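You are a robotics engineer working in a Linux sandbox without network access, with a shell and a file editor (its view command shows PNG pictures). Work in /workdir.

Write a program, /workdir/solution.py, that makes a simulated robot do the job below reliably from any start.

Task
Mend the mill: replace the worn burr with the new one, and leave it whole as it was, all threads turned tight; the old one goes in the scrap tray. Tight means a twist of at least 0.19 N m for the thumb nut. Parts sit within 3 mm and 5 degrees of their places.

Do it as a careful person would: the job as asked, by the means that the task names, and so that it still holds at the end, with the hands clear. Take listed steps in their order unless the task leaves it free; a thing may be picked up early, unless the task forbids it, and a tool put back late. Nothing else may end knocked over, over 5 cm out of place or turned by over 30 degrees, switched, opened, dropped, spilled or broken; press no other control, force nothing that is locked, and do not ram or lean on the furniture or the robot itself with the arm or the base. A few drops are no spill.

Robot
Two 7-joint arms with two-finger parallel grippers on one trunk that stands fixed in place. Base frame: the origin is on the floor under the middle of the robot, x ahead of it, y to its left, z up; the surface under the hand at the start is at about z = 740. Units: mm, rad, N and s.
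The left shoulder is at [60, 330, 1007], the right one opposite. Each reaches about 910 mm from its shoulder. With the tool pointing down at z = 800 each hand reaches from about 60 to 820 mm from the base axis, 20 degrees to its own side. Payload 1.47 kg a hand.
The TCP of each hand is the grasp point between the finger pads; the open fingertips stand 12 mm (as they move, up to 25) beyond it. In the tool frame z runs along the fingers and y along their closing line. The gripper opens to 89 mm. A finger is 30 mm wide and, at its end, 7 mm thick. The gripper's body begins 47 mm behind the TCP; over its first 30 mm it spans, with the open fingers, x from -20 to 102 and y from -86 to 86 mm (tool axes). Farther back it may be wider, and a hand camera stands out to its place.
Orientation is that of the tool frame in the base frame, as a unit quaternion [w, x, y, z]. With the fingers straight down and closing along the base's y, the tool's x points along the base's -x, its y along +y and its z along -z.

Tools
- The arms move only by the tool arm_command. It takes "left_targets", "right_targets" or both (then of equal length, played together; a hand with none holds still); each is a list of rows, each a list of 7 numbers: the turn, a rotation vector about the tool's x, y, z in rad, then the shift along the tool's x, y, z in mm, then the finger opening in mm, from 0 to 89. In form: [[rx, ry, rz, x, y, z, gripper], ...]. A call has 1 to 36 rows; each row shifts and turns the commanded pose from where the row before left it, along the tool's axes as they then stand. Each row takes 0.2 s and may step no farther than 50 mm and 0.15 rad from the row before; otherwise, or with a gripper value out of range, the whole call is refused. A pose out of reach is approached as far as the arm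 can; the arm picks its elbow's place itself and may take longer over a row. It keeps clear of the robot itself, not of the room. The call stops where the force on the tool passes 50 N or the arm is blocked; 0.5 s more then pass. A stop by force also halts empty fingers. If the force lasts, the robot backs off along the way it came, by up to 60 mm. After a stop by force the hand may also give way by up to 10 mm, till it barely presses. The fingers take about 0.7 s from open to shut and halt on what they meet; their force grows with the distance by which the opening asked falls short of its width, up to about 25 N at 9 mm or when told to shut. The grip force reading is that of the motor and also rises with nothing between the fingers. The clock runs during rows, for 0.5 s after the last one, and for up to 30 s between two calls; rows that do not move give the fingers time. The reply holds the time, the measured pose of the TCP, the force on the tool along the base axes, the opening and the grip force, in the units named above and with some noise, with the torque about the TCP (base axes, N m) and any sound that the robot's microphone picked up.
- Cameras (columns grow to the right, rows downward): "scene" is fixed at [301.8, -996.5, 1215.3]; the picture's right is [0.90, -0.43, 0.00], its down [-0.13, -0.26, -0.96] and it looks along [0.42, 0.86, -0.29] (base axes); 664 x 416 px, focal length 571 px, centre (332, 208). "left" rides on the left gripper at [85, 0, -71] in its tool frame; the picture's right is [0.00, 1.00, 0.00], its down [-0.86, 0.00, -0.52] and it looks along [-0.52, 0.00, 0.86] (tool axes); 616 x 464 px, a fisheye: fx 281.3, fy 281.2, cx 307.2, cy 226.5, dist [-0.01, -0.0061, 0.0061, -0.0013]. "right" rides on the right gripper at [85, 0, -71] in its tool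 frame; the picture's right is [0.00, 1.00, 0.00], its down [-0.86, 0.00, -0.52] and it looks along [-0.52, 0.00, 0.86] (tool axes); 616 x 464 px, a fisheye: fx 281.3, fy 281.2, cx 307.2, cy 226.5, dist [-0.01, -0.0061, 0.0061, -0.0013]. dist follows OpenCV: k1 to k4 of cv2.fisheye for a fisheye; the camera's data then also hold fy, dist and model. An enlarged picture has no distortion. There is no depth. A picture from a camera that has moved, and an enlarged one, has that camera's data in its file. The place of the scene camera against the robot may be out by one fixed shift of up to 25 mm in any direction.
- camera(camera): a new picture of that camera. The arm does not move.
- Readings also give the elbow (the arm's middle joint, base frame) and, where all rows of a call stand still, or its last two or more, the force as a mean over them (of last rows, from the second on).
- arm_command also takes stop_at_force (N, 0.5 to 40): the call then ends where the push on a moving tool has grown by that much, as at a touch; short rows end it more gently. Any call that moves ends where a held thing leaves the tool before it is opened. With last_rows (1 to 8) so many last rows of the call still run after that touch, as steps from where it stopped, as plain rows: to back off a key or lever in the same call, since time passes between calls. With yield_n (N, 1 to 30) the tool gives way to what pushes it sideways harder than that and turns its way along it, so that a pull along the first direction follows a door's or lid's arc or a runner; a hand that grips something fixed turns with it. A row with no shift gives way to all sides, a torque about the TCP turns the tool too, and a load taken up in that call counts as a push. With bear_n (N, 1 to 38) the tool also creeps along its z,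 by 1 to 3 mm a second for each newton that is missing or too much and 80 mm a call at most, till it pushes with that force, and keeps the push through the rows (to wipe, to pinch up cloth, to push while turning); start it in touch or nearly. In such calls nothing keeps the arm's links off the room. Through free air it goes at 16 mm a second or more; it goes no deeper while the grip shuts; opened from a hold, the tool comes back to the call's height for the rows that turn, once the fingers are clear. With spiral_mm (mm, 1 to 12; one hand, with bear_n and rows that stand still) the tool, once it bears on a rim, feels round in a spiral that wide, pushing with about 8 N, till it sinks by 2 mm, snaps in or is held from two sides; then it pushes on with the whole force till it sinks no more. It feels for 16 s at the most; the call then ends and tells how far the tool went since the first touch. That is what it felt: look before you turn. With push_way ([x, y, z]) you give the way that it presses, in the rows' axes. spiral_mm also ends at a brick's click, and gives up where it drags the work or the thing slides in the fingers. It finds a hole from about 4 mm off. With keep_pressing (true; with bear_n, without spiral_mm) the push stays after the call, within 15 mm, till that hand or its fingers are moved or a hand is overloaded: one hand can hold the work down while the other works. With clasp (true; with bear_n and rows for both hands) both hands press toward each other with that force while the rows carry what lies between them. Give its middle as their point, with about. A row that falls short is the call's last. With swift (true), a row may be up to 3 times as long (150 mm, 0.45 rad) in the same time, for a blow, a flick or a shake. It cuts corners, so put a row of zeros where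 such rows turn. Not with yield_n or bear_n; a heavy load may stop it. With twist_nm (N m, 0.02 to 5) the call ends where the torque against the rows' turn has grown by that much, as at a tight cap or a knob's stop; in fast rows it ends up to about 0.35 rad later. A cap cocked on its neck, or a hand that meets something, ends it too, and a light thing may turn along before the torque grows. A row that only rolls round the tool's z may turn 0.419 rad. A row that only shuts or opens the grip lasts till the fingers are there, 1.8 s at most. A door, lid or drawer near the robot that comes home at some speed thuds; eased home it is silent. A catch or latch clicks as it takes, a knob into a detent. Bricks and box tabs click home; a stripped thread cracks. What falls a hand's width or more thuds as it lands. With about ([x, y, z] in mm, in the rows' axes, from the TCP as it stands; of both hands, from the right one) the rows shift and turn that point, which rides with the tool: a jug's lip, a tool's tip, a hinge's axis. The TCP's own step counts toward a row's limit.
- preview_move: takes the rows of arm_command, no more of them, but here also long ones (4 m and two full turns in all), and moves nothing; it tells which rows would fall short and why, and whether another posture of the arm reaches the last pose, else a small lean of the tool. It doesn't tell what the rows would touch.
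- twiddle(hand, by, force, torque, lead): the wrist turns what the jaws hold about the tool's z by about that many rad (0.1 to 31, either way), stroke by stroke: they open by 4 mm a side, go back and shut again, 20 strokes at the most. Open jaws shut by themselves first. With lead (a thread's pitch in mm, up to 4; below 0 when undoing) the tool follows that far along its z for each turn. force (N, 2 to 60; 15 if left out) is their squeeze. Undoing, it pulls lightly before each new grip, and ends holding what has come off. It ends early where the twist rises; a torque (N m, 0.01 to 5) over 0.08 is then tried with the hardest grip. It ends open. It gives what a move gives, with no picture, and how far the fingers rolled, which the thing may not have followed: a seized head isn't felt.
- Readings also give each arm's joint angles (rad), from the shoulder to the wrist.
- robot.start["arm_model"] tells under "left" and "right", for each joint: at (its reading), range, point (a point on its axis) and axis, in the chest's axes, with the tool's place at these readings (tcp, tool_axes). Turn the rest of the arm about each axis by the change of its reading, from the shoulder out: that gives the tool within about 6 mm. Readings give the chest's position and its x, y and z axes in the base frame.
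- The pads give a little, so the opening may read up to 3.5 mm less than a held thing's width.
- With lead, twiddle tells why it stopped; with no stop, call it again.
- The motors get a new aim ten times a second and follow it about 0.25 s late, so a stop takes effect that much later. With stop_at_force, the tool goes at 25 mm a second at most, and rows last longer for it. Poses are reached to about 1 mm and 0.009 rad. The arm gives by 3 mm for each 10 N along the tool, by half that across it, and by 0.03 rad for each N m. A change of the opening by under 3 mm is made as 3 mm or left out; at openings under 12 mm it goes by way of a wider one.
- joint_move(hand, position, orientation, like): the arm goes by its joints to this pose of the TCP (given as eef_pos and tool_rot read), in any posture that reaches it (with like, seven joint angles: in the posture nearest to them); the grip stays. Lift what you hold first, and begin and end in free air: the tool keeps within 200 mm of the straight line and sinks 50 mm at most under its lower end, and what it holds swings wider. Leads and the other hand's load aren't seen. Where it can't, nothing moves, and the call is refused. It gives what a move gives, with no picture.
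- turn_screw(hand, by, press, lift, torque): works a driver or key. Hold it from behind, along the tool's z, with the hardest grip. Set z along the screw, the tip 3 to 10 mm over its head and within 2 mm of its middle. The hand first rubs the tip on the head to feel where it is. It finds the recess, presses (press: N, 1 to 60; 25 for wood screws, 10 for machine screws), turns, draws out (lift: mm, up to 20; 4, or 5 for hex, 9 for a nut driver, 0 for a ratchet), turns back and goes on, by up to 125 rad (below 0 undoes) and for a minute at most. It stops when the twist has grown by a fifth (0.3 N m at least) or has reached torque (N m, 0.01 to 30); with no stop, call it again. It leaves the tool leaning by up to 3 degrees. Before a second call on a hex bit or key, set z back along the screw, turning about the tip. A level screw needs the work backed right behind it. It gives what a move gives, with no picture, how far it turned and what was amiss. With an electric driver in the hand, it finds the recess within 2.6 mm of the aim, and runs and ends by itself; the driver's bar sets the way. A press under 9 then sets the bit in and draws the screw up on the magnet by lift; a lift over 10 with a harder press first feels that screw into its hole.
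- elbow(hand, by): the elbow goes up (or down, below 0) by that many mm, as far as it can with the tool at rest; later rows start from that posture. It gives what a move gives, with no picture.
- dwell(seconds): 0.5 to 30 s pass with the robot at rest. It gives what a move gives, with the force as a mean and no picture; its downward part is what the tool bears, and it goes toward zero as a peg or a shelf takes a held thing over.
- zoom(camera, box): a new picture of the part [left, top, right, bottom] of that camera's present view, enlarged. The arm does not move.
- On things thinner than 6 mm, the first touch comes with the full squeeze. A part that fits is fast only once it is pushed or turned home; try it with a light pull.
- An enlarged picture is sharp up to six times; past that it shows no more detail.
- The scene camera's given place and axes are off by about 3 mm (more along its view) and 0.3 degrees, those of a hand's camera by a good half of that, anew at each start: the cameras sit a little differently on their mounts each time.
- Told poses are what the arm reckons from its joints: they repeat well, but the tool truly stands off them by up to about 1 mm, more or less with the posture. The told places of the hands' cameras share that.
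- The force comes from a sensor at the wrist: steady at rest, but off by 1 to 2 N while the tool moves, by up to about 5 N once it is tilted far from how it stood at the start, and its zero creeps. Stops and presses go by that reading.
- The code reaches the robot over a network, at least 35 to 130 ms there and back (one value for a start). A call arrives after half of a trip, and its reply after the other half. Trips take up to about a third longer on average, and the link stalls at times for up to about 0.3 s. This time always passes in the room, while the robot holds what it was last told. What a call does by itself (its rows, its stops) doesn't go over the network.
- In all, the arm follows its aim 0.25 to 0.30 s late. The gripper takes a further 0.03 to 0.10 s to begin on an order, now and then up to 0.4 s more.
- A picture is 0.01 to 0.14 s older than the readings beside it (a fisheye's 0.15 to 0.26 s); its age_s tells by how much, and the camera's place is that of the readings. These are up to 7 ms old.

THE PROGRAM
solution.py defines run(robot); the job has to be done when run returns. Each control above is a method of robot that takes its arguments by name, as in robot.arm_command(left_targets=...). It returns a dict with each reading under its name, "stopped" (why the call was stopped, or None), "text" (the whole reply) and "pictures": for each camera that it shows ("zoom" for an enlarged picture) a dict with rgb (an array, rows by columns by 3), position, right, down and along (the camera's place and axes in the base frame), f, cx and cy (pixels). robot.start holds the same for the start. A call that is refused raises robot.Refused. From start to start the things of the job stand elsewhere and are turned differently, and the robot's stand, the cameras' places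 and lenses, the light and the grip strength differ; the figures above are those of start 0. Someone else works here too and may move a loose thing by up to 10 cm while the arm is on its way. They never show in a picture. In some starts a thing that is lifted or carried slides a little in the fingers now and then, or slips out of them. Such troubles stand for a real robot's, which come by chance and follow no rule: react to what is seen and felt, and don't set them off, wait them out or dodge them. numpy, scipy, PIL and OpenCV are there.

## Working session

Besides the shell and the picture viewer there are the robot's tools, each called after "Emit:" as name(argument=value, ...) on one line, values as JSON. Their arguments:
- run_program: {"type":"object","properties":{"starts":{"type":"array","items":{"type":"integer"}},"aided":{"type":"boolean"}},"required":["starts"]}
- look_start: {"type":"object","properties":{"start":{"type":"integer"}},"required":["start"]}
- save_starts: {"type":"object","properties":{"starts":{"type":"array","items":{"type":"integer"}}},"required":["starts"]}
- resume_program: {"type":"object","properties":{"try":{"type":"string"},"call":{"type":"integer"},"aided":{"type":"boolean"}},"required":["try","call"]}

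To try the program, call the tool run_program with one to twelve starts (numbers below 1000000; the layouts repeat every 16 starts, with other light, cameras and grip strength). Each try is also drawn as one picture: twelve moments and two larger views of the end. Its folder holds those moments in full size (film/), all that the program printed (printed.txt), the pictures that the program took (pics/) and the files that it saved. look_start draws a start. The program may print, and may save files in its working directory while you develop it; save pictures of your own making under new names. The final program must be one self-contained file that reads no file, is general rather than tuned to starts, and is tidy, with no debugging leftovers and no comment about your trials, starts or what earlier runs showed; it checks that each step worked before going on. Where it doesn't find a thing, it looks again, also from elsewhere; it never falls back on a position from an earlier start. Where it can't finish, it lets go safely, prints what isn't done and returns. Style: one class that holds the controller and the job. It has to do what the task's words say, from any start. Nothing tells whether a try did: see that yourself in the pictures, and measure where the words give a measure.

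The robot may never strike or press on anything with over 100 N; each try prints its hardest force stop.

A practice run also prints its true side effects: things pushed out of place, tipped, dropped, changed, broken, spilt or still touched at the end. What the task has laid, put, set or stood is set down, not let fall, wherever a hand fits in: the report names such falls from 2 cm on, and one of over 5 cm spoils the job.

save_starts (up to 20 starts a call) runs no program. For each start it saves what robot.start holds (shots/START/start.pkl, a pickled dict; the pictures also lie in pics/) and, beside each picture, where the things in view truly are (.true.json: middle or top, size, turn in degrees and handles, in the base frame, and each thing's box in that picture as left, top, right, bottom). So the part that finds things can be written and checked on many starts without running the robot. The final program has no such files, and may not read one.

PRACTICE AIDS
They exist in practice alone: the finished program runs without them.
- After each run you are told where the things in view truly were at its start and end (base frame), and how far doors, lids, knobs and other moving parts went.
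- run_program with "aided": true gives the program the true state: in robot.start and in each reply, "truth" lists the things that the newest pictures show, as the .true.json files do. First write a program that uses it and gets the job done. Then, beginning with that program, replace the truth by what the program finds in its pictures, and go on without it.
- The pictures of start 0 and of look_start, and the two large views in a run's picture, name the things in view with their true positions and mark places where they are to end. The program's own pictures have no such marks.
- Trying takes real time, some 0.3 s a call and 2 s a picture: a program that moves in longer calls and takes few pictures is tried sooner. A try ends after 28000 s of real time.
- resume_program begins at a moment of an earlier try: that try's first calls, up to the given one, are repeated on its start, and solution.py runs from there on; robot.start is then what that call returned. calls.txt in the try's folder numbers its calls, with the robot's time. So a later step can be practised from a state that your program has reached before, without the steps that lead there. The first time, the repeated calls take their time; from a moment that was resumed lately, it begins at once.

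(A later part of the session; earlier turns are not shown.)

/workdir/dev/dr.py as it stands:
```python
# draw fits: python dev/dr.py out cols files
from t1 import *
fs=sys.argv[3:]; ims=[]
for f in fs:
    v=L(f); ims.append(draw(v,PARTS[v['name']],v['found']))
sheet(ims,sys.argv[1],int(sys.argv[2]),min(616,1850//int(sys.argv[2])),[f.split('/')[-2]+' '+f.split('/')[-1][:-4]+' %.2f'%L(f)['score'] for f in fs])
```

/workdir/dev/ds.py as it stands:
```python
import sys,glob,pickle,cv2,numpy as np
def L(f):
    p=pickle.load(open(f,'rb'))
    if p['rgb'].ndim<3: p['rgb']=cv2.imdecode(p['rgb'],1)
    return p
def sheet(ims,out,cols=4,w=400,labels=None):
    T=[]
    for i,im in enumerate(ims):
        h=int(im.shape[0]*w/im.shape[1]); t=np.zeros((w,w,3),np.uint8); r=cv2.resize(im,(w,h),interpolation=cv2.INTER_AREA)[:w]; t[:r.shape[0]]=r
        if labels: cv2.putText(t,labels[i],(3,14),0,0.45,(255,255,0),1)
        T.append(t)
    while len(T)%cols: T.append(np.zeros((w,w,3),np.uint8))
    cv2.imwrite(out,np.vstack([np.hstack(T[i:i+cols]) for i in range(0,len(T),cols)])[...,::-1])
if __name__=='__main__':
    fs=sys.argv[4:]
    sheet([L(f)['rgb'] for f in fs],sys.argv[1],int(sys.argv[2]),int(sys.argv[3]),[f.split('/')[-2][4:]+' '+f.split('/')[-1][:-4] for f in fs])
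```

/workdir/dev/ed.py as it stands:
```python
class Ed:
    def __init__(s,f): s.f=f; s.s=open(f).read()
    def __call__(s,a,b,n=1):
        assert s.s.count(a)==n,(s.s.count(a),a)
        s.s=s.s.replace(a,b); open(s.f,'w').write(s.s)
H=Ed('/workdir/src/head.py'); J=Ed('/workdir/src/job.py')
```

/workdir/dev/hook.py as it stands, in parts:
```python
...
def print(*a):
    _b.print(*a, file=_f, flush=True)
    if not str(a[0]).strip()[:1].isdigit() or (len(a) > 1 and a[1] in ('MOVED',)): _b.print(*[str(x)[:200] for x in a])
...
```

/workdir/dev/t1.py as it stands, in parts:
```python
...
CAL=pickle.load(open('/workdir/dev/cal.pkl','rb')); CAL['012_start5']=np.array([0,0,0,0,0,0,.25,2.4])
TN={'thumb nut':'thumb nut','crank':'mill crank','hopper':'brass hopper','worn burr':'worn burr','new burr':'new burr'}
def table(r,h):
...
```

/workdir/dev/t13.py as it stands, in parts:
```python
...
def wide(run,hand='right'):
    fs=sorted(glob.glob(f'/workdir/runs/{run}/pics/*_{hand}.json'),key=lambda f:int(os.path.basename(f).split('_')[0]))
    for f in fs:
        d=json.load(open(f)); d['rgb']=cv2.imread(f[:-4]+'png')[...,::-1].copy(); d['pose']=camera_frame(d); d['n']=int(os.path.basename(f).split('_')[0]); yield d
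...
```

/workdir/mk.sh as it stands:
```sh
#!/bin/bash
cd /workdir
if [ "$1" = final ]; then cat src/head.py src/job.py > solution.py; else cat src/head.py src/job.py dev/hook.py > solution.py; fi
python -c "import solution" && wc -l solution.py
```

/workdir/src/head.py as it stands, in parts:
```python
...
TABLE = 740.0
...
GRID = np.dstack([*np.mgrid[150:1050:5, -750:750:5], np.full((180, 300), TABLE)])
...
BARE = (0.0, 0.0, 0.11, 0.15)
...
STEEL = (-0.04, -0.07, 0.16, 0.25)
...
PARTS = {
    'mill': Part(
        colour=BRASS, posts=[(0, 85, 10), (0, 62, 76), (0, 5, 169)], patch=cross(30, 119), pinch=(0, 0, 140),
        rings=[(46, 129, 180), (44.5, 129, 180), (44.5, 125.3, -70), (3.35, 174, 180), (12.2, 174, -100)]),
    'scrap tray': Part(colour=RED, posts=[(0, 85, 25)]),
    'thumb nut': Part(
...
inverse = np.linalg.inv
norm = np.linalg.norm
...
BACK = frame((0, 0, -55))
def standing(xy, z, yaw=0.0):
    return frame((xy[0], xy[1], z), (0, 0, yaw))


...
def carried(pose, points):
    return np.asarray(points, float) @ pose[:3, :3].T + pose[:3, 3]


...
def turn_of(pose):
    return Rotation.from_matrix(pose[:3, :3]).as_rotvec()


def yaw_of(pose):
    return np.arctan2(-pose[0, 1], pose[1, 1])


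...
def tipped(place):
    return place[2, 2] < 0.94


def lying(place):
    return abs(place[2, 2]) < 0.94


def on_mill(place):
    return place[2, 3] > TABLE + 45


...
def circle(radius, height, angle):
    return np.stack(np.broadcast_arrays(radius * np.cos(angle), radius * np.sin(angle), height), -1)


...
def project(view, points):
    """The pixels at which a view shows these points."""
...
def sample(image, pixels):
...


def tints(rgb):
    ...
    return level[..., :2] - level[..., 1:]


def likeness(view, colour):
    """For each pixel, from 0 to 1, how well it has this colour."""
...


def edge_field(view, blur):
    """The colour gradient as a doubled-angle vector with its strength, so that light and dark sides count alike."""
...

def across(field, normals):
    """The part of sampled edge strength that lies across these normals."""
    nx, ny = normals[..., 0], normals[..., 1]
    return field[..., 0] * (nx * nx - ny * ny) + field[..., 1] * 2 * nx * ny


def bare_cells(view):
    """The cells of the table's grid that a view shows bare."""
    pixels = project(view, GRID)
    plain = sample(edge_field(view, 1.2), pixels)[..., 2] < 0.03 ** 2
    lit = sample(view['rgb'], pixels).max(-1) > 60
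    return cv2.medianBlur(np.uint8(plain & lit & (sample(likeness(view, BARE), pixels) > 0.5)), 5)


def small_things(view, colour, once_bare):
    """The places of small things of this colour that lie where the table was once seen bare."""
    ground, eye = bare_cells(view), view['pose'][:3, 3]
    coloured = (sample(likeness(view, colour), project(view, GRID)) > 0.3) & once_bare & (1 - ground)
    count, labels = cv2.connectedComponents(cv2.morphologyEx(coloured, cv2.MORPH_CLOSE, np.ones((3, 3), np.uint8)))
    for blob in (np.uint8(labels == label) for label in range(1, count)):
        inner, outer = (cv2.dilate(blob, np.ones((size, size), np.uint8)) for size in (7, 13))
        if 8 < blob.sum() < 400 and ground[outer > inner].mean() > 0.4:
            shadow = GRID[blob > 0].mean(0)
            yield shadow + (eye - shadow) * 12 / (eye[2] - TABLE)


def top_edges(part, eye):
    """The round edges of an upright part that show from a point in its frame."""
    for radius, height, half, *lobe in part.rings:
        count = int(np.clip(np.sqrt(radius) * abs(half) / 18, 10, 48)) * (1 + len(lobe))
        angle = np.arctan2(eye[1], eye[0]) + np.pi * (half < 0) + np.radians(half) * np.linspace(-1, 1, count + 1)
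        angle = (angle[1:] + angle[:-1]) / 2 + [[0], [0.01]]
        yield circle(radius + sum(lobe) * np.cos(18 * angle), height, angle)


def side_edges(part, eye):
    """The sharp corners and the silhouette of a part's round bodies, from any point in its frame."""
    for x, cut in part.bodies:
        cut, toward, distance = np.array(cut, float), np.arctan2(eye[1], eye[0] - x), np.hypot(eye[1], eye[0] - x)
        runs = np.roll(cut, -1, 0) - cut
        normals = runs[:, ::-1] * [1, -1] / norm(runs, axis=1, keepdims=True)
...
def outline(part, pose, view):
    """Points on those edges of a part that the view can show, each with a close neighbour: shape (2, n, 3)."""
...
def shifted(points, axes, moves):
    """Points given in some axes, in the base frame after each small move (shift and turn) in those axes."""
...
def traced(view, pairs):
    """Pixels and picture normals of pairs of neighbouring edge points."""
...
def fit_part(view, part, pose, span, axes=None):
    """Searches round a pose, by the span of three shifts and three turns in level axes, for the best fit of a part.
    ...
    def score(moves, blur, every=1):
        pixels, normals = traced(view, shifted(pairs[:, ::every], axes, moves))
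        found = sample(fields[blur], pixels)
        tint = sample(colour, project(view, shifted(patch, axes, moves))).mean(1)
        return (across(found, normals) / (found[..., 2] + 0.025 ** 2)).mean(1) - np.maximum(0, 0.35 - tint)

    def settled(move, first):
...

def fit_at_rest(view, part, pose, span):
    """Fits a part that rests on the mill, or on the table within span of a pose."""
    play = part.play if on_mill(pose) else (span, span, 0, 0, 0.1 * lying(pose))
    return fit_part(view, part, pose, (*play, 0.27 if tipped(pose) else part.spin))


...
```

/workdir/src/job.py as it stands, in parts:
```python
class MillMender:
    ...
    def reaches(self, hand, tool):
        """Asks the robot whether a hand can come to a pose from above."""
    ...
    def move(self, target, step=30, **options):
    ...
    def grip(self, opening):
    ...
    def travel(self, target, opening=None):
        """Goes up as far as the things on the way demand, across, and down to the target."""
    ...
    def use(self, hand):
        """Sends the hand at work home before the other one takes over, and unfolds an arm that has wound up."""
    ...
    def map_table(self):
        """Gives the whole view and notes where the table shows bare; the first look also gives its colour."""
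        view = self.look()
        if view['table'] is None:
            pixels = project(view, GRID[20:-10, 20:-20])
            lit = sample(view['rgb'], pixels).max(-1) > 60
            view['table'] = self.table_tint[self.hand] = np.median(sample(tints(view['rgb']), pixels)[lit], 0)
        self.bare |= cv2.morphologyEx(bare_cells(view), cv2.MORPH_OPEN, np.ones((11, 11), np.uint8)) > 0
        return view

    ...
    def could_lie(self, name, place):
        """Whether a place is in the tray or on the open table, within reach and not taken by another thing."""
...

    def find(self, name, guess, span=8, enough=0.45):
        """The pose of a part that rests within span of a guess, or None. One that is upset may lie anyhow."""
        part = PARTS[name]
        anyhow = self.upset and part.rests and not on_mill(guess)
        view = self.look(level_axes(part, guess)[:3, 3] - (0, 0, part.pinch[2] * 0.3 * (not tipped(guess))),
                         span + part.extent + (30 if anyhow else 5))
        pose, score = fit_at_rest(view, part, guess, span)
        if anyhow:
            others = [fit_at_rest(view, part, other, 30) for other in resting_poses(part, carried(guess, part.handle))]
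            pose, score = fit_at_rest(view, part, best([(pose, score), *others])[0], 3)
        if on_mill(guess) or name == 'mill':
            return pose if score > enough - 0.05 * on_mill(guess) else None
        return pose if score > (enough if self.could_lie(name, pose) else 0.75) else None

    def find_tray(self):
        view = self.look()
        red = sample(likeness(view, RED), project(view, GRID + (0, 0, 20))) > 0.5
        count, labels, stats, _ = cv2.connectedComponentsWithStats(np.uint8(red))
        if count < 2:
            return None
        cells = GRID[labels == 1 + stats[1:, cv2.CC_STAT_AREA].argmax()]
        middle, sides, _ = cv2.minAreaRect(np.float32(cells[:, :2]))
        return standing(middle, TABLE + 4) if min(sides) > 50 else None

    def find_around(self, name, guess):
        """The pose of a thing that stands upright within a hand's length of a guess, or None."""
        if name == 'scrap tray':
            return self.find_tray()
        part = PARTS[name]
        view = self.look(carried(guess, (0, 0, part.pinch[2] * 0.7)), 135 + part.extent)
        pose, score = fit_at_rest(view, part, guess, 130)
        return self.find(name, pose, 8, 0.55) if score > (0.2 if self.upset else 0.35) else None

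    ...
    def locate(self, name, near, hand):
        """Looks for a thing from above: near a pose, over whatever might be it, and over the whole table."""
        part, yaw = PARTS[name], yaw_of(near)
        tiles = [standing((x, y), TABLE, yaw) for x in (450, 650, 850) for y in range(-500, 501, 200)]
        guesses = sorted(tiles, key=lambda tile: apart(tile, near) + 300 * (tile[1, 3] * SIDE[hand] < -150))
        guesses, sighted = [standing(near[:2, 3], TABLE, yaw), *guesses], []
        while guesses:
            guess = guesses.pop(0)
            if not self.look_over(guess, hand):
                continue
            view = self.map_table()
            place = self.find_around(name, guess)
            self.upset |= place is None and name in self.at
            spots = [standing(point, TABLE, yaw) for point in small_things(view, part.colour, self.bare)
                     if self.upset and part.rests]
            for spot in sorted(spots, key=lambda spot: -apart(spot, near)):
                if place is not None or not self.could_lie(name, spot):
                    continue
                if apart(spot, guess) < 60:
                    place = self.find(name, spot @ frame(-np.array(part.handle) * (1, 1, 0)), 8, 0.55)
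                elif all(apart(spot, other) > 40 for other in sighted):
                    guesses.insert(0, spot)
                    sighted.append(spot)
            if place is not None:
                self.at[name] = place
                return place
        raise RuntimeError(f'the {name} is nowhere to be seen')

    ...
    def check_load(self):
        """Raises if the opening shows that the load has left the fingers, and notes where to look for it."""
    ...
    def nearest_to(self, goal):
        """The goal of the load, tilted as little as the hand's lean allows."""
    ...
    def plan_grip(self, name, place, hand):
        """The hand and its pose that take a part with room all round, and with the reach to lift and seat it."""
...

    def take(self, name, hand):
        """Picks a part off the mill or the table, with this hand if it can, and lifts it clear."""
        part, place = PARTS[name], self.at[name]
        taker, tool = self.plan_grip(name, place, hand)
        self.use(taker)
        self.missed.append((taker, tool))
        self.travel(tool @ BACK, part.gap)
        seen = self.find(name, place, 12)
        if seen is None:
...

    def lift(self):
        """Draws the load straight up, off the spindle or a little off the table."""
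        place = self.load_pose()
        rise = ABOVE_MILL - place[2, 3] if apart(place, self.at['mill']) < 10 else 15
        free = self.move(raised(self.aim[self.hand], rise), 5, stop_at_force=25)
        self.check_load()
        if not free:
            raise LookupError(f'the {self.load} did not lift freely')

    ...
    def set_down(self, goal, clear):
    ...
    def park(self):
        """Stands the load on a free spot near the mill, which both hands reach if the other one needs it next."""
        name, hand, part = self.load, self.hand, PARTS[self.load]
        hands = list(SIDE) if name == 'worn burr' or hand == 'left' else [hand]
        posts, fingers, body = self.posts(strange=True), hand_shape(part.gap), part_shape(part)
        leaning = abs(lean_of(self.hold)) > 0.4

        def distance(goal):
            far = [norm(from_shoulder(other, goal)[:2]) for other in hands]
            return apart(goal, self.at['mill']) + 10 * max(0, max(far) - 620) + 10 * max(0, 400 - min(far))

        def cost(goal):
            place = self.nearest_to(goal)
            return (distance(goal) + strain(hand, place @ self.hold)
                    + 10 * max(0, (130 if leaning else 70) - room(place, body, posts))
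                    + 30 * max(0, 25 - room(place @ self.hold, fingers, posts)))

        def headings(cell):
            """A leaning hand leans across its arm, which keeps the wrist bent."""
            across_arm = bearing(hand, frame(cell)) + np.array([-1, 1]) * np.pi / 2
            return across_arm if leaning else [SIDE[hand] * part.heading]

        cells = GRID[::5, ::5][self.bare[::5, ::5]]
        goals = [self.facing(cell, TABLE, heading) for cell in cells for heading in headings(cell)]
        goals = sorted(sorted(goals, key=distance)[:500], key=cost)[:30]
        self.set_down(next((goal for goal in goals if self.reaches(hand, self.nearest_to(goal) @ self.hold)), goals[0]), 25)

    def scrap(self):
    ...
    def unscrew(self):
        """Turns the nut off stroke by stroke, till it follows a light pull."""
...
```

View /workdir/pics/s1.png

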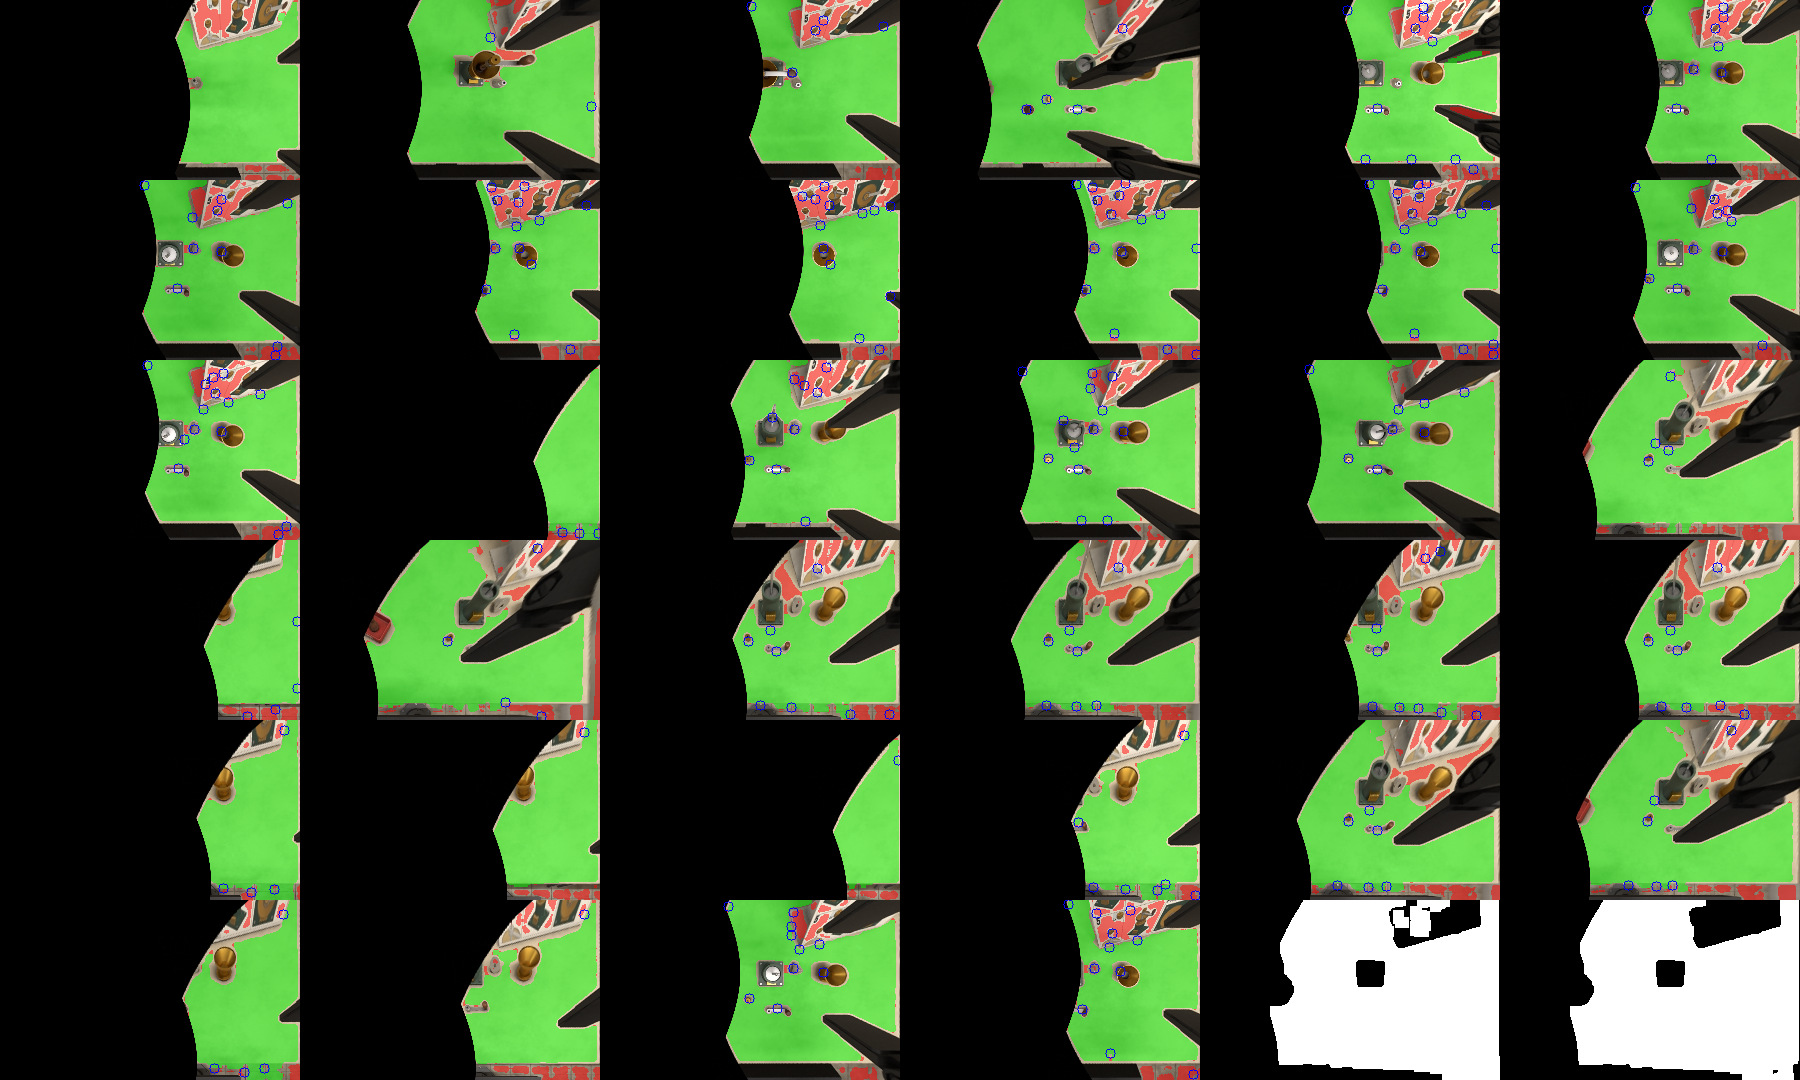

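```bash
cd /workdir/dev && cat > e.py <<'E'
from ed import *
H("(22.5, 0), (23.6, 1.5), (12.5, 30), (11, 30), (11, 45.5)","(23, 0), (24, 5.5), (12.8, 29.5), (11, 29.5), (11, 45.5)")
E
PYTHONPATH=. python e.py; cat > t14.py <<'E'
from t1 import *
import scipy.linalg as sl
def support(view,part,pose):
    pixels,normals=traced(view,carried(pose,outline(part,pose,view)))
    scale=view['f']/norm((pose-view['pose'])[:3,3])
    found=sample(edge_field(view,max(0.9,0.3*scale)),pixels[None])[0]
    s=across(found,normals)/(found[:,2]+0.025**2)
    ev=sl.eigh((normals.T*s)@normals,normals.T@normals,eigvals_only=True)
    ang=np.arctan2(normals[:,1],normals[:,0]); out=[]
    for a in np.arange(0,np.pi,np.pi/12):
        w=np.cos(ang-a)**6; out.append((w*s).sum()/w.sum())
    return s.mean(),ev[0],min(out),np.mean(out)
R={}
for f in sorted(glob.glob('/workdir/runs/0[23]*/*_find_*.pkl')):
    if 'around' in f or 'crankarm' in f or 'mill' in f.split('/')[-1]: continue
    v=L(f); n=v['name']; t=v['truth'].get(TN[n])
    if not t or on_mill(v['found']) or v['score']<0.33: continue
    c=carried(v['found'],{'crank': (43, 0, 19), 'thumb nut': (0, 0, 8.5), 'hopper': (0, 0, 30)}.get(n, (0, 0, 23)))
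    ok=norm(c-t['centre'])<8; part=PARTS[n]; p=v['found']; s=v['score']
    if 'burr' in n and tipped(p): p,s=fit_part(v,part,p,(3,3,1,0,0.1,0.27))
    R.setdefault((n,bool(tipped(p)),bool(ok)),[]).append((s,*support(v,part,p),f))
for k in sorted(R):
    a=np.array([r[:5] for r in R[k]]); print(k,len(a),'\n  min',a.min(0),'p10',np.percentile(a,10,0),'med',np.median(a,0),'p90',np.percentile(a,90,0),'max',a.max(0))
pickle.dump(R,open('supp.pkl','wb'))
E
time python t14.py
```

```text
('crank', False, False) 7 
  min [ 0.34  0.16 -0.09 -0.15  0.11] p10 [0.37 0.29 0.14 0.06 0.26] med [0.47 0.45 0.4  0.32 0.45] p90 [0.55 0.55 0.45 0.36 0.53] max [0.63 0.57 0.47 0.36 0.54]
('crank', False, True) 168 
  min [0.68 0.66 0.5  0.5  0.62] p10 [0.82 0.82 0.7  0.66 0.8 ] med [0.86 0.86 0.76 0.73 0.84] p90 [0.9  0.9  0.83 0.81 0.88] max [0.92 0.93 0.89 0.87 0.91]
('crank', True, True) 14 
  min [0.65 0.64 0.59 0.57 0.63] p10 [0.68 0.68 0.6  0.58 0.67] med [0.75 0.75 0.66 0.64 0.74] p90 [0.77 0.77 0.71 0.67 0.76] max [0.78 0.79 0.72 0.68 0.76]
('hopper', False, True) 170 
  min [0.61 0.59 0.54 0.53 0.62] p10 [0.86 0.85 0.82 0.78 0.86] med [0.9  0.88 0.87 0.86 0.89] p90 [0.94 0.98 0.98 0.98 0.98] max [0.98 0.99 0.99 0.98 0.99]
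('hopper', True, False) 2 
  min [ 0.43  0.32 -0.03 -0.1   0.27] p10 [ 0.43  0.33 -0.02 -0.08  0.27] med [ 0.44  0.38  0.04 -0.01  0.29] p90 [0.45 0.44 0.09 0.06 0.31] max [0.45 0.45 0.11 0.08 0.31]
('hopper', True, True) 2 
  min [0.71 0.7  0.55 0.53 0.65] p10 [0.72 0.71 0.57 0.54 0.66] med [0.75 0.74 0.65 0.61 0.72] p90 [0.78 0.77 0.74 0.69 0.77] max [0.79 0.78 0.76 0.7  0.78]
('new burr', False, False) 117 
  min [0.33 0.3  0.21 0.14 0.31] p10 [0.36 0.36 0.27 0.22 0.35] med [0.41 0.46 0.4  0.37 0.46] p90 [0.51 0.75 0.72 0.7  0.75] max [0.69 0.78 0.76 0.75 0.78]
('new burr', False, True) 187 
  min [0.58 0.6  0.53 0.46 0.59] p10 [0.69 0.69 0.64 0.6  0.69] med [0.8  0.8  0.77 0.75 0.8 ] p90 [0.86 0.86 0.83 0.82 0.86] max [0.93 0.91 0.88 0.87 0.91]
('new burr', True, False) 261 
  min [ 0.18  0.05 -0.17 -0.21  0.05] p10 [ 0.23  0.22 -0.07 -0.11  0.18] med [0.34 0.31 0.04 0.01 0.26] p90 [0.5  0.51 0.2  0.15 0.42] max [0.65 0.64 0.34 0.26 0.56]
('new burr', True, True) 4 
  min [0.52 0.52 0.45 0.35 0.52] p10 [0.53 0.53 0.47 0.37 0.54] med [0.56 0.57 0.51 0.43 0.58] p90 [0.59 0.59 0.52 0.48 0.58] max [0.61 0.59 0.52 0.48 0.58]
('thumb nut', False, False) 10 
  min [0.33 0.3  0.23 0.16 0.29] p10 [0.33 0.31 0.23 0.19 0.3 ] med [0.43 0.42 0.33 0.31 0.4 ] p90 [0.53 0.51 0.48 0.46 0.52] max [0.63 0.62 0.61 0.61 0.62]
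('thumb nut', False, True) 160 
  min [0.34 0.32 0.19 0.16 0.31] p10 [0.83 0.84 0.8  0.76 0.84] med [0.9  0.89 0.86 0.85 0.89] p90 [0.94 0.94 0.93 0.93 0.94] max [0.95 0.94 0.94 0.94 0.94]
('thumb nut', True, False) 9 
  min [0.34 0.31 0.07 0.07 0.26] p10 [0.4  0.32 0.21 0.21 0.28] med [0.48 0.45 0.34 0.28 0.45] p90 [0.51 0.48 0.39 0.31 0.48] max [0.51 0.5  0.39 0.32 0.5 ]
('thumb nut', True, True) 10 
  min [0.63 0.63 0.56 0.43 0.62] p10 [0.66 0.65 0.61 0.43 0.63] med [0.75 0.75 0.73 0.67 0.75] p90 [0.81 0.81 0.78 0.77 0.81] max [0.82 0.81 0.79 0.77 0.81]
('worn burr', False, False) 1 
  min [0.38 0.36 0.34 0.31 0.36] p10 [0.38 0.36 0.34 0.31 0.36] med [0.38 0.36 0.34 0.31 0.36] p90 [0.38 0.36 0.34 0.31 0.36] max [0.38 0.36 0.34 0.31 0.36]
('worn burr', False, True) 236 
  min [0.73 0.72 0.67 0.65 0.72] p10 [0.8  0.8  0.77 0.75 0.8 ] med [0.87 0.87 0.85 0.83 0.87] p90 [0.92 0.91 0.89 0.88 0.91] max [0.93 0.94 0.93 0.92 0.94]
('worn burr', True, True) 4 
  min [0.73 0.75 0.7  0.65 0.76] p10 [0.74 0.75 0.71 0.67 0.76] med [0.8  0.8  0.75 0.72 0.8 ] p90 [0.88 0.88 0.86 0.84 0.88] max [0.9  0.9  0.89 0.89 0.9 ]
real	1m57.677s
user	1m50.362s
sys	0m7.548s
```

```bash
cd /workdir/dev && cat > t15.py <<'E'
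from t1 import *
R=pickle.load(open('supp.pkl','rb')); fs=[]
for k,n in [(('crank',False,False),2),(('thumb nut',False,False),2),(('thumb nut',True,False),2)]:
    fs+=[r[-1] for r in sorted(R[k],key=lambda r:-r[0])[:n]]
seen=set()
for r in sorted(R[('new burr',False,False)],key=lambda r:-r[0]):
    run=r[-1].split('/')[-2]
    if run not in seen and len(seen)<3: seen.add(run); fs.append(r[-1])
fs+=[r[-1] for r in sorted(R[('thumb nut',False,True)],key=lambda r:r[0])[:2]]
fs+=[r[-1] for r in sorted(R[('new burr',False,True)],key=lambda r:r[0])[:1]]
print(' '.join(fs))
E
python dr.py ../pics/s1.png 4 $(python t15.py)
```

```text
(no output)
```

View /workdir/pics/s1.png

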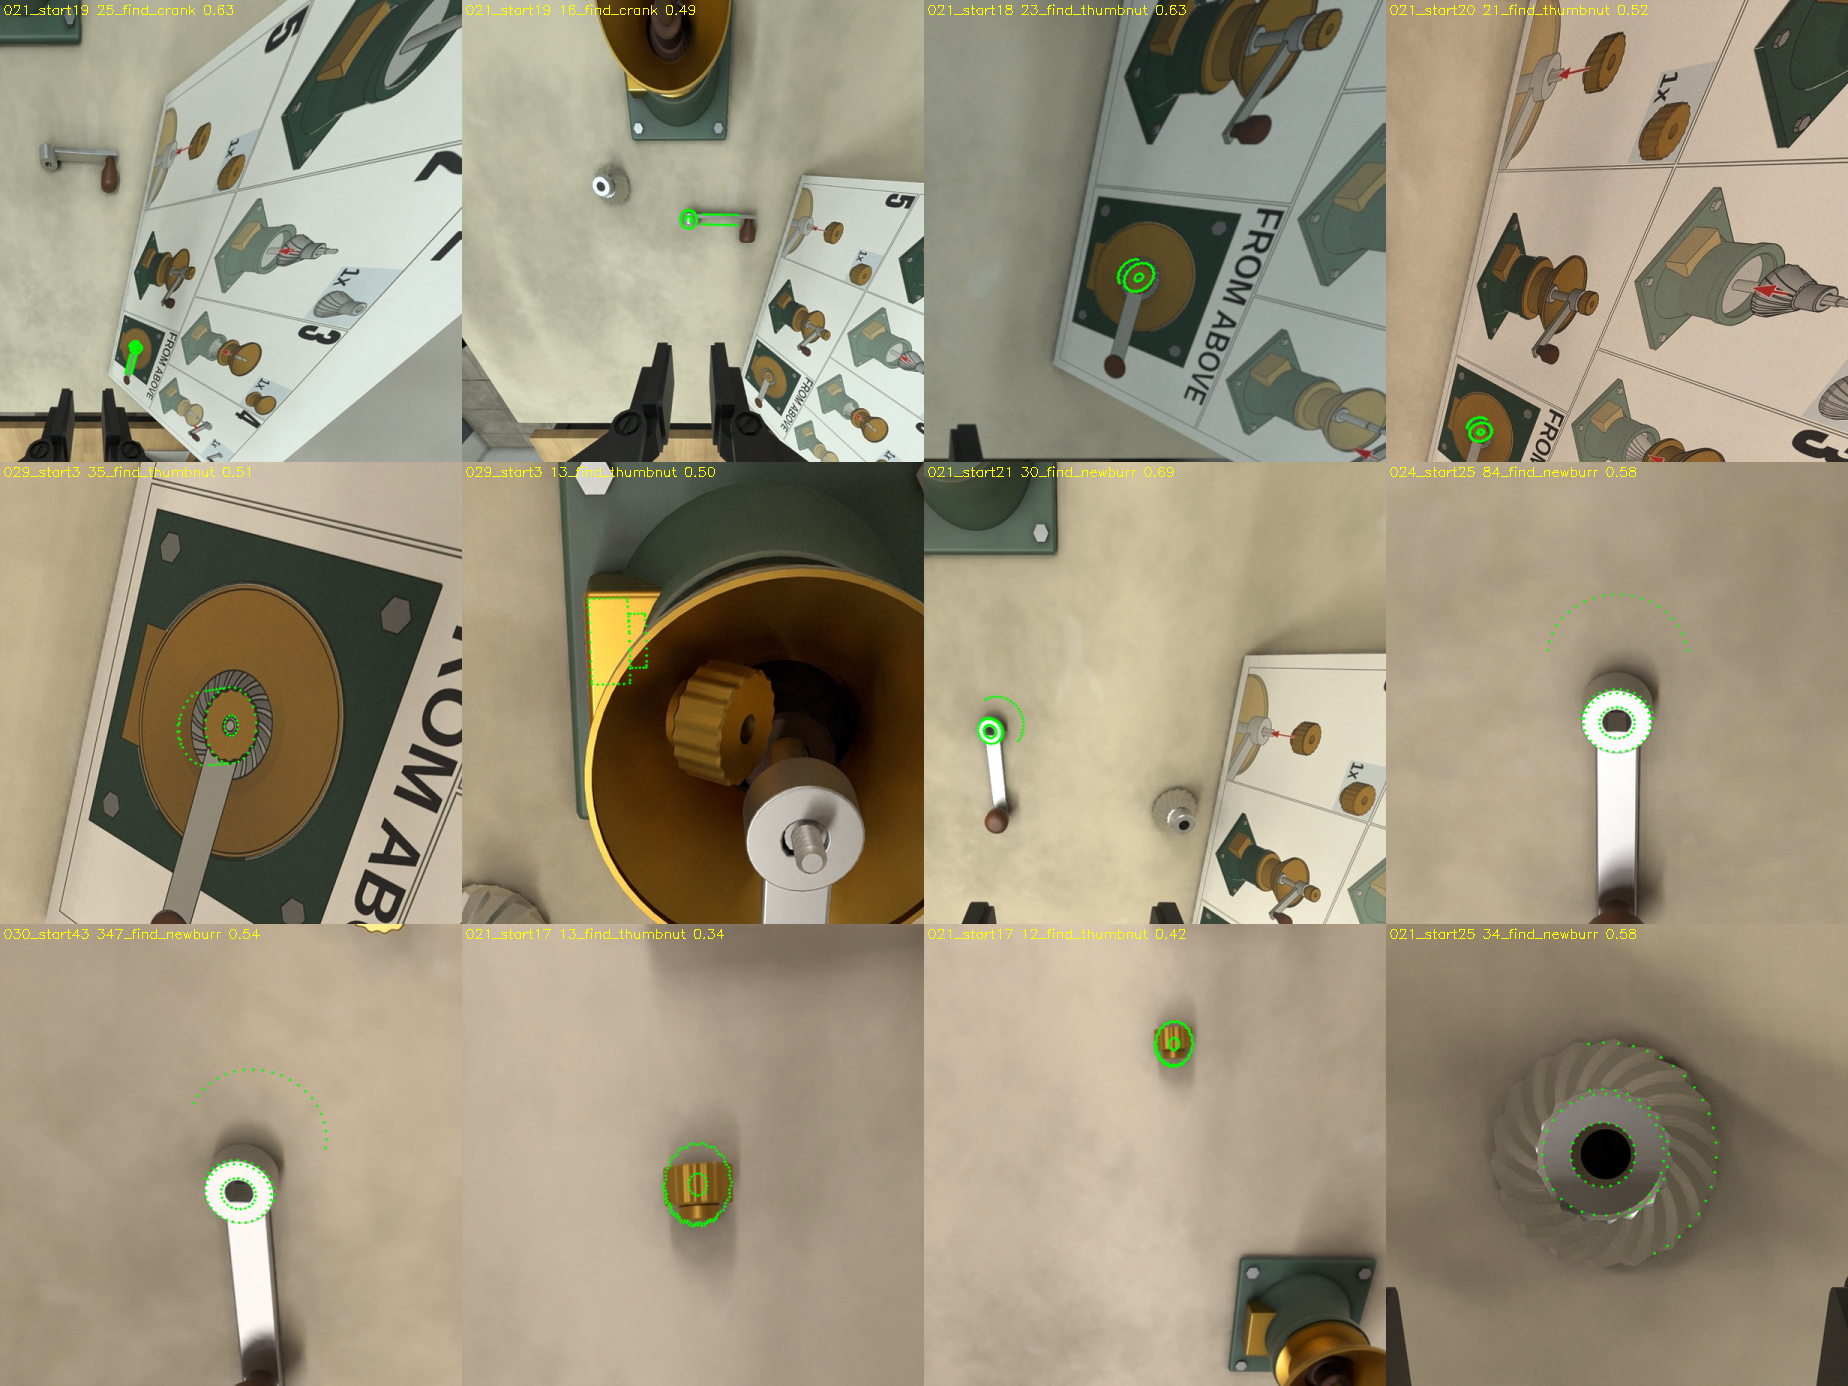

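```bash
cd /workdir/dev && cat > e.py <<'E'
from ed import *
H('''def across(field, normals):
    """The part of sampled edge strength that lies across these normals."""
    nx, ny = normals[..., 0], normals[..., 1]
    return field[..., 0] * (nx * nx - ny * ny) + field[..., 1] * 2 * nx * ny


def bare_cells(view):
    """The cells of the table's grid that a view shows bare."""
    pixels = project(view, GRID)
    plain = sample(edge_field(view, 1.2), pixels)[..., 2] < 0.03 ** 2
    lit = sample(view['rgb'], pixels).max(-1) > 60
    return cv2.medianBlur(np.uint8(plain & lit & (sample(likeness(view, BARE), pixels) > 0.5)), 5)


def small_things(view, colour, once_bare):
    """The places of small things of this colour that lie where the table was once seen bare."""
    ground, eye = bare_cells(view), view['pose'][:3, 3]
    coloured = (sample(likeness(view, colour), project(view, GRID)) > 0.3) & once_bare & (1 - ground)
    count, labels = cv2.connectedComponents(cv2.morphologyEx(coloured, cv2.MORPH_CLOSE, np.ones((3, 3), np.uint8)))
    for blob in (np.uint8(labels == label) for label in range(1, count)):
        inner, outer = (cv2.dilate(blob, np.ones((size, size), np.uint8)) for size in (7, 13))
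        if 8 < blob.sum() < 400 and ground[outer > inner].mean() > 0.4:
''','''def across(field, normals):
    """The part of sampled edge strength that lies across these normals."""
    nx, ny = normals[..., 0], normals[..., 1]
    return field[..., 0] * (nx * nx - ny * ny) + field[..., 1] * 2 * nx * ny


def showing(field, pixels, normals):
    """How clearly, up to 1, an edge shows across each normal."""
    found = sample(field, pixels)
    return across(found, normals) / (found[..., 2] + 0.025 ** 2)


def square(size):
    return np.ones((size, size), np.uint8)


def largest_region(mask, narrowest):
    """The largest connected region of a mask, without what is narrower than so many cells."""
    opened = cv2.morphologyEx(np.uint8(mask), cv2.MORPH_OPEN, square(narrowest))
    labels = cv2.connectedComponents(opened, connectivity=4)[1]
    return labels == 1 + np.bincount(labels.ravel(), minlength=2)[1:].argmax()


def bare_cells(view):
    """The cells of the table's grid that a view shows plain and in the table's colour."""
    pixels = project(view, GRID)
    plain = sample(edge_field(view, 1.2), pixels)[..., 2] < 0.03 ** 2
    lit = sample(view['rgb'], pixels).max(-1) > 60
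    return cv2.medianBlur(np.uint8(plain & lit & (sample(likeness(view, BARE), pixels) > 0.5)), 5) > 0


def small_things(view, colour, once_bare):
    """The places of small things of this colour that lie where the table was once seen bare."""
    bare, eye = bare_cells(view), view['pose'][:3, 3]
    coloured = (sample(likeness(view, colour), project(view, GRID)) > 0.3) & once_bare & ~bare
    count, labels = cv2.connectedComponents(cv2.morphologyEx(np.uint8(coloured), cv2.MORPH_CLOSE, square(3)))
    ground = largest_region(bare, 3)
    for blob in (np.uint8(labels == label) for label in range(1, count)):
        if 8 < blob.sum() < 400 and ground[cv2.dilate(blob, square(13)) > cv2.dilate(blob, square(7))].mean() > 0.3:
''')
H('''        pixels, normals = traced(view, shifted(pairs[:, ::every], axes, moves))
        found = sample(fields[blur], pixels)
        tint = sample(colour, project(view, shifted(patch, axes, moves))).mean(1)
        return (across(found, normals) / (found[..., 2] + 0.025 ** 2)).mean(1) - np.maximum(0, 0.35 - tint)
''','''        edges = showing(fields[blur], *traced(view, shifted(pairs[:, ::every], axes, moves))).mean(1)
        tint = sample(colour, project(view, shifted(patch, axes, moves))).mean(1)
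        return edges - np.maximum(0, 0.35 - tint)
''')
H('''def fit_at_rest(view, part, pose, span):
    """Fits a part that rests on the mill, or on the table within span of a pose."""
    play = part.play if on_mill(pose) else (span, span, 0, 0, 0.1 * lying(pose))
    return fit_part(view, part, pose, (*play, 0.27 if tipped(pose) else part.spin))
''','''def weakest_side(view, part, pose):
    """The share of a part's edges that show in the direction in which the fewest do; low on mere straight lines."""
    pixels, normals = traced(view, carried(pose, outline(part, pose, view)))
    field = edge_field(view, max(0.9, 0.3 * view['f'] / norm((pose - view['pose'])[:3, 3])))
    weights = (normals @ circle(1, 0, np.radians(np.arange(0, 180, 15)))[:, :2].T) ** 2
    return (showing(field, pixels[None], normals) @ weights / weights.sum(0)).min()


def fit_at_rest(view, part, pose, span):
    """Fits a part that rests on the mill, or on the table within span of a pose."""
    play = part.play if on_mill(pose) else (span, span, 0, 0, 0.1 * lying(pose))
    pose, score = fit_part(view, part, pose, (*play, 0.27 if tipped(pose) else part.spin))
    return pose, min(score, weakest_side(view, part, pose) + 0.05) if lying(pose) else score
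''')
J("self.bare |= cv2.morphologyEx(bare_cells(view), cv2.MORPH_OPEN, np.ones((11, 11), np.uint8)) > 0","self.bare |= largest_region(bare_cells(view), 11)")
J("def find(self, name, guess, span=8, enough=0.45):","def find(self, name, guess, span=8):")
J('''        if on_mill(guess) or name == 'mill':
            return pose if score > enough - 0.05 * on_mill(guess) else None
        return pose if score > (enough if self.could_lie(name, pose) else 0.75) else None
''','''        if on_mill(guess):
            return pose if score > 0.4 else None
        likely = name == 'mill' or self.could_lie(name, pose)
        return pose if score > (0.75 if not likely else 0.44 if lying(pose) else 0.52) else None
''')
J('''        count, labels, stats, _ = cv2.connectedComponentsWithStats(np.uint8(red))
        if count < 2:
            return None
        cells = GRID[labels == 1 + stats[1:, cv2.CC_STAT_AREA].argmax()]
        middle, sides, _ = cv2.minAreaRect(np.float32(cells[:, :2]))
''','''        middle, sides, _ = cv2.minAreaRect(np.float32(GRID[largest_region(red, 1)][:, :2]))
''')
J("self.find(name, pose, 8, 0.55)","self.find(name, pose)")
J("(1, 1, 0)), 8, 0.55)","(1, 1, 0)))")
E
PYTHONPATH=. python e.py; cd ..; ./mk.sh; python - <<'E'
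import cv2,numpy as np
print(cv2.__version__, cv2.minAreaRect(np.zeros((0,2),np.float32)))
E
cd dev; cat > t16.py <<'E'
from t13 import *
vs=list(wide('030_start43'))[1:]
px=project(vs[0],GRID[20:-10,20:-20]); lit=sample(vs[0]['rgb'],px).max(-1)>60; tint=np.median(sample(tints(vs[0]['rgb']),px)[lit],0)
bare=np.zeros((180,300),bool)
for v in vs[:40]:
    v['table']=tint; bare|=largest_region(bare_cells(v),11)
    print(v['n'],v['pose'][:2,3].round(),[tuple(int(x) for x in s[:2]) for s in small_things(v,STEEL,bare)])
E
python t16.py
```

```text
1290 solution.py
4.12.0 ((0.0, 0.0), (0.0, 0.0), 0.0)
7 [ 521. -314.] []
19 [601.  36.] [(517, -707), (863, -204)]
48 [ 681. -173.] [(688, -212), (919, -669), (1016, -6)]
184 [500. 186.] [(502, 115), (500, -138), (551, 17)]
274 [ 631. -152.] [(251, -305), (252, -527), (252, -77), (276, 10), (505, -138), (840, -414), (999, 11)]
294 [ 632. -152.] [(251, -307), (277, 8), (506, -133), (689, -355), (703, -219), (815, -343), (999, 11)]
300 [ 701. -137.] [(506, -138), (693, -357), (705, -219), (933, -688), (862, -212), (1024, 28)]
308 [ 707. -304.] [(279, -321), (502, -184), (627, -406), (706, -345), (709, -227), (816, -330), (849, -445), (924, -683), (1012, -207), (1025, -139)]
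318 [ 697. -374.] [(256, -547), (465, -704), (629, -404), (705, -365), (821, -354), (916, -701), (881, -564), (898, -621)]
324 [ 708. -298.] [(280, -320), (501, -181), (693, -357), (708, -223), (709, -732), (854, -459), (878, -553), (924, -682), (1013, -213), (1026, -131)]
332 [ 708. -263.] [(282, -321), (504, -164), (691, -354), (706, -225), (709, -731), (803, -272), (842, -413), (923, -681), (880, -556), (1017, -231), (1027, -97)]
338 [677. -92.] [(505, -136), (555, 2), (691, -360), (704, -219), (841, -409), (1014, 73)]
346 [ 704. -152.] [(506, -140), (692, -355), (651, -174), (704, -220), (802, -266), (837, -390), (878, -551), (1023, 14)]
352 [ 219. -596.] []
359 [508. -81.] [(243, -278), (501, -132), (546, 1), (703, -220), (764, -113), (938, -211)]
365 [612. -28.] [(248, -287), (247, -155), (270, 135), (503, -141), (555, 5), (610, -121), (690, -366), (704, -218), (745, -68), (799, -262), (906, -200), (993, 136)]
371 [647.  36.] [(504, -136), (556, 8), (687, -370), (701, -211), (800, -241), (831, -373), (887, -201), (885, -572), (985, -199), (1004, 200)]
378 [262. 160.] [(543, 8), (595, -93), (632, -27), (968, -103)]
384 [ 197. -447.] [(219, -577), (230, -673), (308, -737), (640, -737)]
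392 [237. 254.] [(235, -277), (543, 11)]
399 [233. -90.] [(213, -208), (224, -53), (493, -133), (543, 5), (597, -102)]
407 [224.  18.] [(222, -231), (215, -134), (221, 15), (494, -136), (543, 5), (596, -99)]
413 [ 224. -150.] [(209, -344), (213, -247), (217, -110), (493, -137), (608, -131)]
420 [221. -51.] [(220, -351), (211, -180), (219, -57), (495, -135), (542, 5), (596, -101)]
429 [ 235. -411.] [(206, -366), (210, -619), (566, -733), (999, -673)]
436 [ 180. -389.] [(989, -671)]
443 [ 172. -591.] [(194, -622), (224, -492), (845, -742)]
449 [ 224. -283.] [(200, -538), (203, -377), (214, -217), (227, -575), (535, -141), (974, -670)]
456 [226.  90.] [(216, -183), (213, -90), (221, 63), (495, -137), (543, 6), (596, -96)]
464 [236. 193.] [(220, -111), (217, -30), (223, 108), (543, 11), (648, -23)]
471 [ 236. -342.] [(189, -474), (206, -573), (208, -320), (976, -669)]
477 [ 210. -233.] [(976, -671)]
484 [683. -58.] [(506, -138), (556, 3), (688, -365), (705, -219), (800, -249), (825, -349), (871, -209), (1018, 107)]
490 [ 710. -262.] [(284, -303), (504, -164), (692, -354), (707, -223), (810, -299), (848, -437), (1018, -231), (1026, -94)]
498 [ 704. -335.] [(278, -321), (697, -360), (704, -245), (824, -357), (852, -449), (865, -501), (885, -574)]
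506 [ 244. -202.] [(157, -486), (211, -480), (206, -379), (204, -331), (215, -189), (495, -134), (697, -223)]
512 [ 709. -198.] [(507, -138), (692, -353), (706, -221), (806, -276), (844, -416), (873, -538), (1019, -259), (1026, -30)]
519 [ 610. -591.] [(214, -611), (226, -441), (856, -491), (890, -607)]
525 [ 675. -452.] [(703, -398), (856, -478), (984, -659), (1001, -737)]
532 [ 225. -638.] [(193, -616)]
```

```bash
cd /workdir/dev && cat > e.py <<'E'
from ed import *
s=J.s
a=s.index('    def take(self, name, hand):'); b=s.index('    def lift(self):')
J(s[a:b],'''    def approach(self, name, hand, close_in):
        """Brings the open fingers just short of a part, or in round it; gives the grip, and notes one that fails."""
        part = PARTS[name]
        taker, tool = self.plan_grip(name, self.at[name], hand)
        self.use(taker)
        try:
            if not close_in or norm(turn_of(inverse(tool) @ self.pose())) > 0.3:
                self.travel(tool @ BACK, part.gap)
            if close_in:
                self.opening[taker] = part.snug
                if not (self.move(tool @ BACK) and self.move(tool, 5, stop_at_force=6)):
                    raise LookupError(f'the fingers touched something on their way to the {name}')
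        except LookupError:
            self.missed.append((taker, tool))
            raise
        return tool

    def take(self, name, hand):
        """Picks a part off the mill or the table, with this hand if it can, and lifts it clear."""
        place = self.at[name]
        self.approach(name, hand, close_in=False)
        seen = self.find(name, place, 12)
        if seen is None:
            self.at[name] = standing(place[:2, 3], TABLE, yaw_of(place))
            raise LookupError(f'the {name} is not where it was')
        if on_mill(seen) and name != 'hopper':
            height = seen[2, 3] if abs((seen - place)[2, 3]) > 4 else place[2, 3]
            seen = standing(self.at['mill'][:2, 3], height, yaw_of(seen))
        self.at[name] = seen
        tool = self.approach(name, hand, close_in=True)
        if name == 'thumb nut' and on_mill(seen):
            self.unscrew()
        self.grip(0)
        self.load, self.hold = name, inverse(seen) @ tool
        self.check_load()
        self.lift()

''')
J('''        self.set_down(next((goal for goal in goals if self.reaches(hand, self.nearest_to(goal) @ self.hold)), goals[0]), 25)
''','''        reached = (goal for goal in goals if self.reaches(hand, self.nearest_to(goal) @ self.hold))
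        self.set_down(next(reached, goals[0]), 25)
''')
J('''            spots = [standing(point, TABLE, yaw) for point in small_things(view, part.colour, self.bare)
                     if self.upset and part.rests]
''','''            points = [near[:3, 3], *small_things(view, part.colour, self.bare)] if self.upset and part.rests else []
            spots = [standing(point, TABLE, yaw) for point in points]
''')
E
PYTHONPATH=. python e.py; cd ..; ./mk.sh; awk 'length>120{print FILENAME": "FNR}' src/*.py
for f in runs/02[1347]_*/log.txt runs/030_*/log.txt; do grep -h -B3 "held thing left" $f | grep -E "SLID|left the tool" | tail -20 | awk -v f=$(basename $(dirname $f)) '/SLID/{n=$3" "$4} /left the tool/{ s=$0; sub(/.* p \[/,"",s); sub(/\].*/,"",s); print f,$1,n,"at",s; n="?"}'; done | column -t | cut -c1-100
```

```text
1296 solution.pybash: column: command not found
```

```bash
cd /workdir; cat > dev/slips.py <<'E'
import glob,re,sys
for f in sorted(glob.glob('/workdir/runs/*/log.txt')):
    r=f.split('/')[-2]
    if r[:3]<sys.argv[1] or r[:3] in('028','029'): continue
    L=open(f).read().split('\n'); took=None
    for i,l in enumerate(L):
        m=re.match(r' *([\d.]+) TOOK (.*?) [rl] p \[(.*?)\]',l)
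        if m: took=m.groups()
        m=re.match(r'Trying again: the (.*) is not in the fingers',l)
        if m:
            st=[x for x in L[max(0,i-4):i] if 'left the tool' in x]
            at=re.search(r' p \[(.*?)\]',st[-1]).group(1) if st else '-'
            nxt=[x for x in L[i:] if re.search(r' find %s span .* score 0\.[5-9]'%m.group(1),x)]
            land=re.search(r'at \[(.*?)\] tilt (\d+)',nxt[0]).groups() if nxt else None
            f0=lambda s:' '.join('%4.0f'%float(x) for x in s.split()) if s!='-' else '       -      '
            print(r[:11].ljust(12),m.group(1).ljust(10),'took',f0(took[2]) if took else '', 'lost',f0(at),'land',(f0(land[0]),land[1]) if land else None)
E
python dev/slips.py 021
```

```text
Traceback (most recent call last):
  File "/workdir/dev/slips.py", line 14, in <module>
    land=re.search(r'at \[(.*?)\] tilt (\d+)',nxt[0]).groups() if nxt else None
         ^^^^^^^^^^^^^^^^^^^^^^^^^^^^^^^^^^^^^^^^^^^^^^^^^^^
AttributeError: 'NoneType' object has no attribute 'groups'
```

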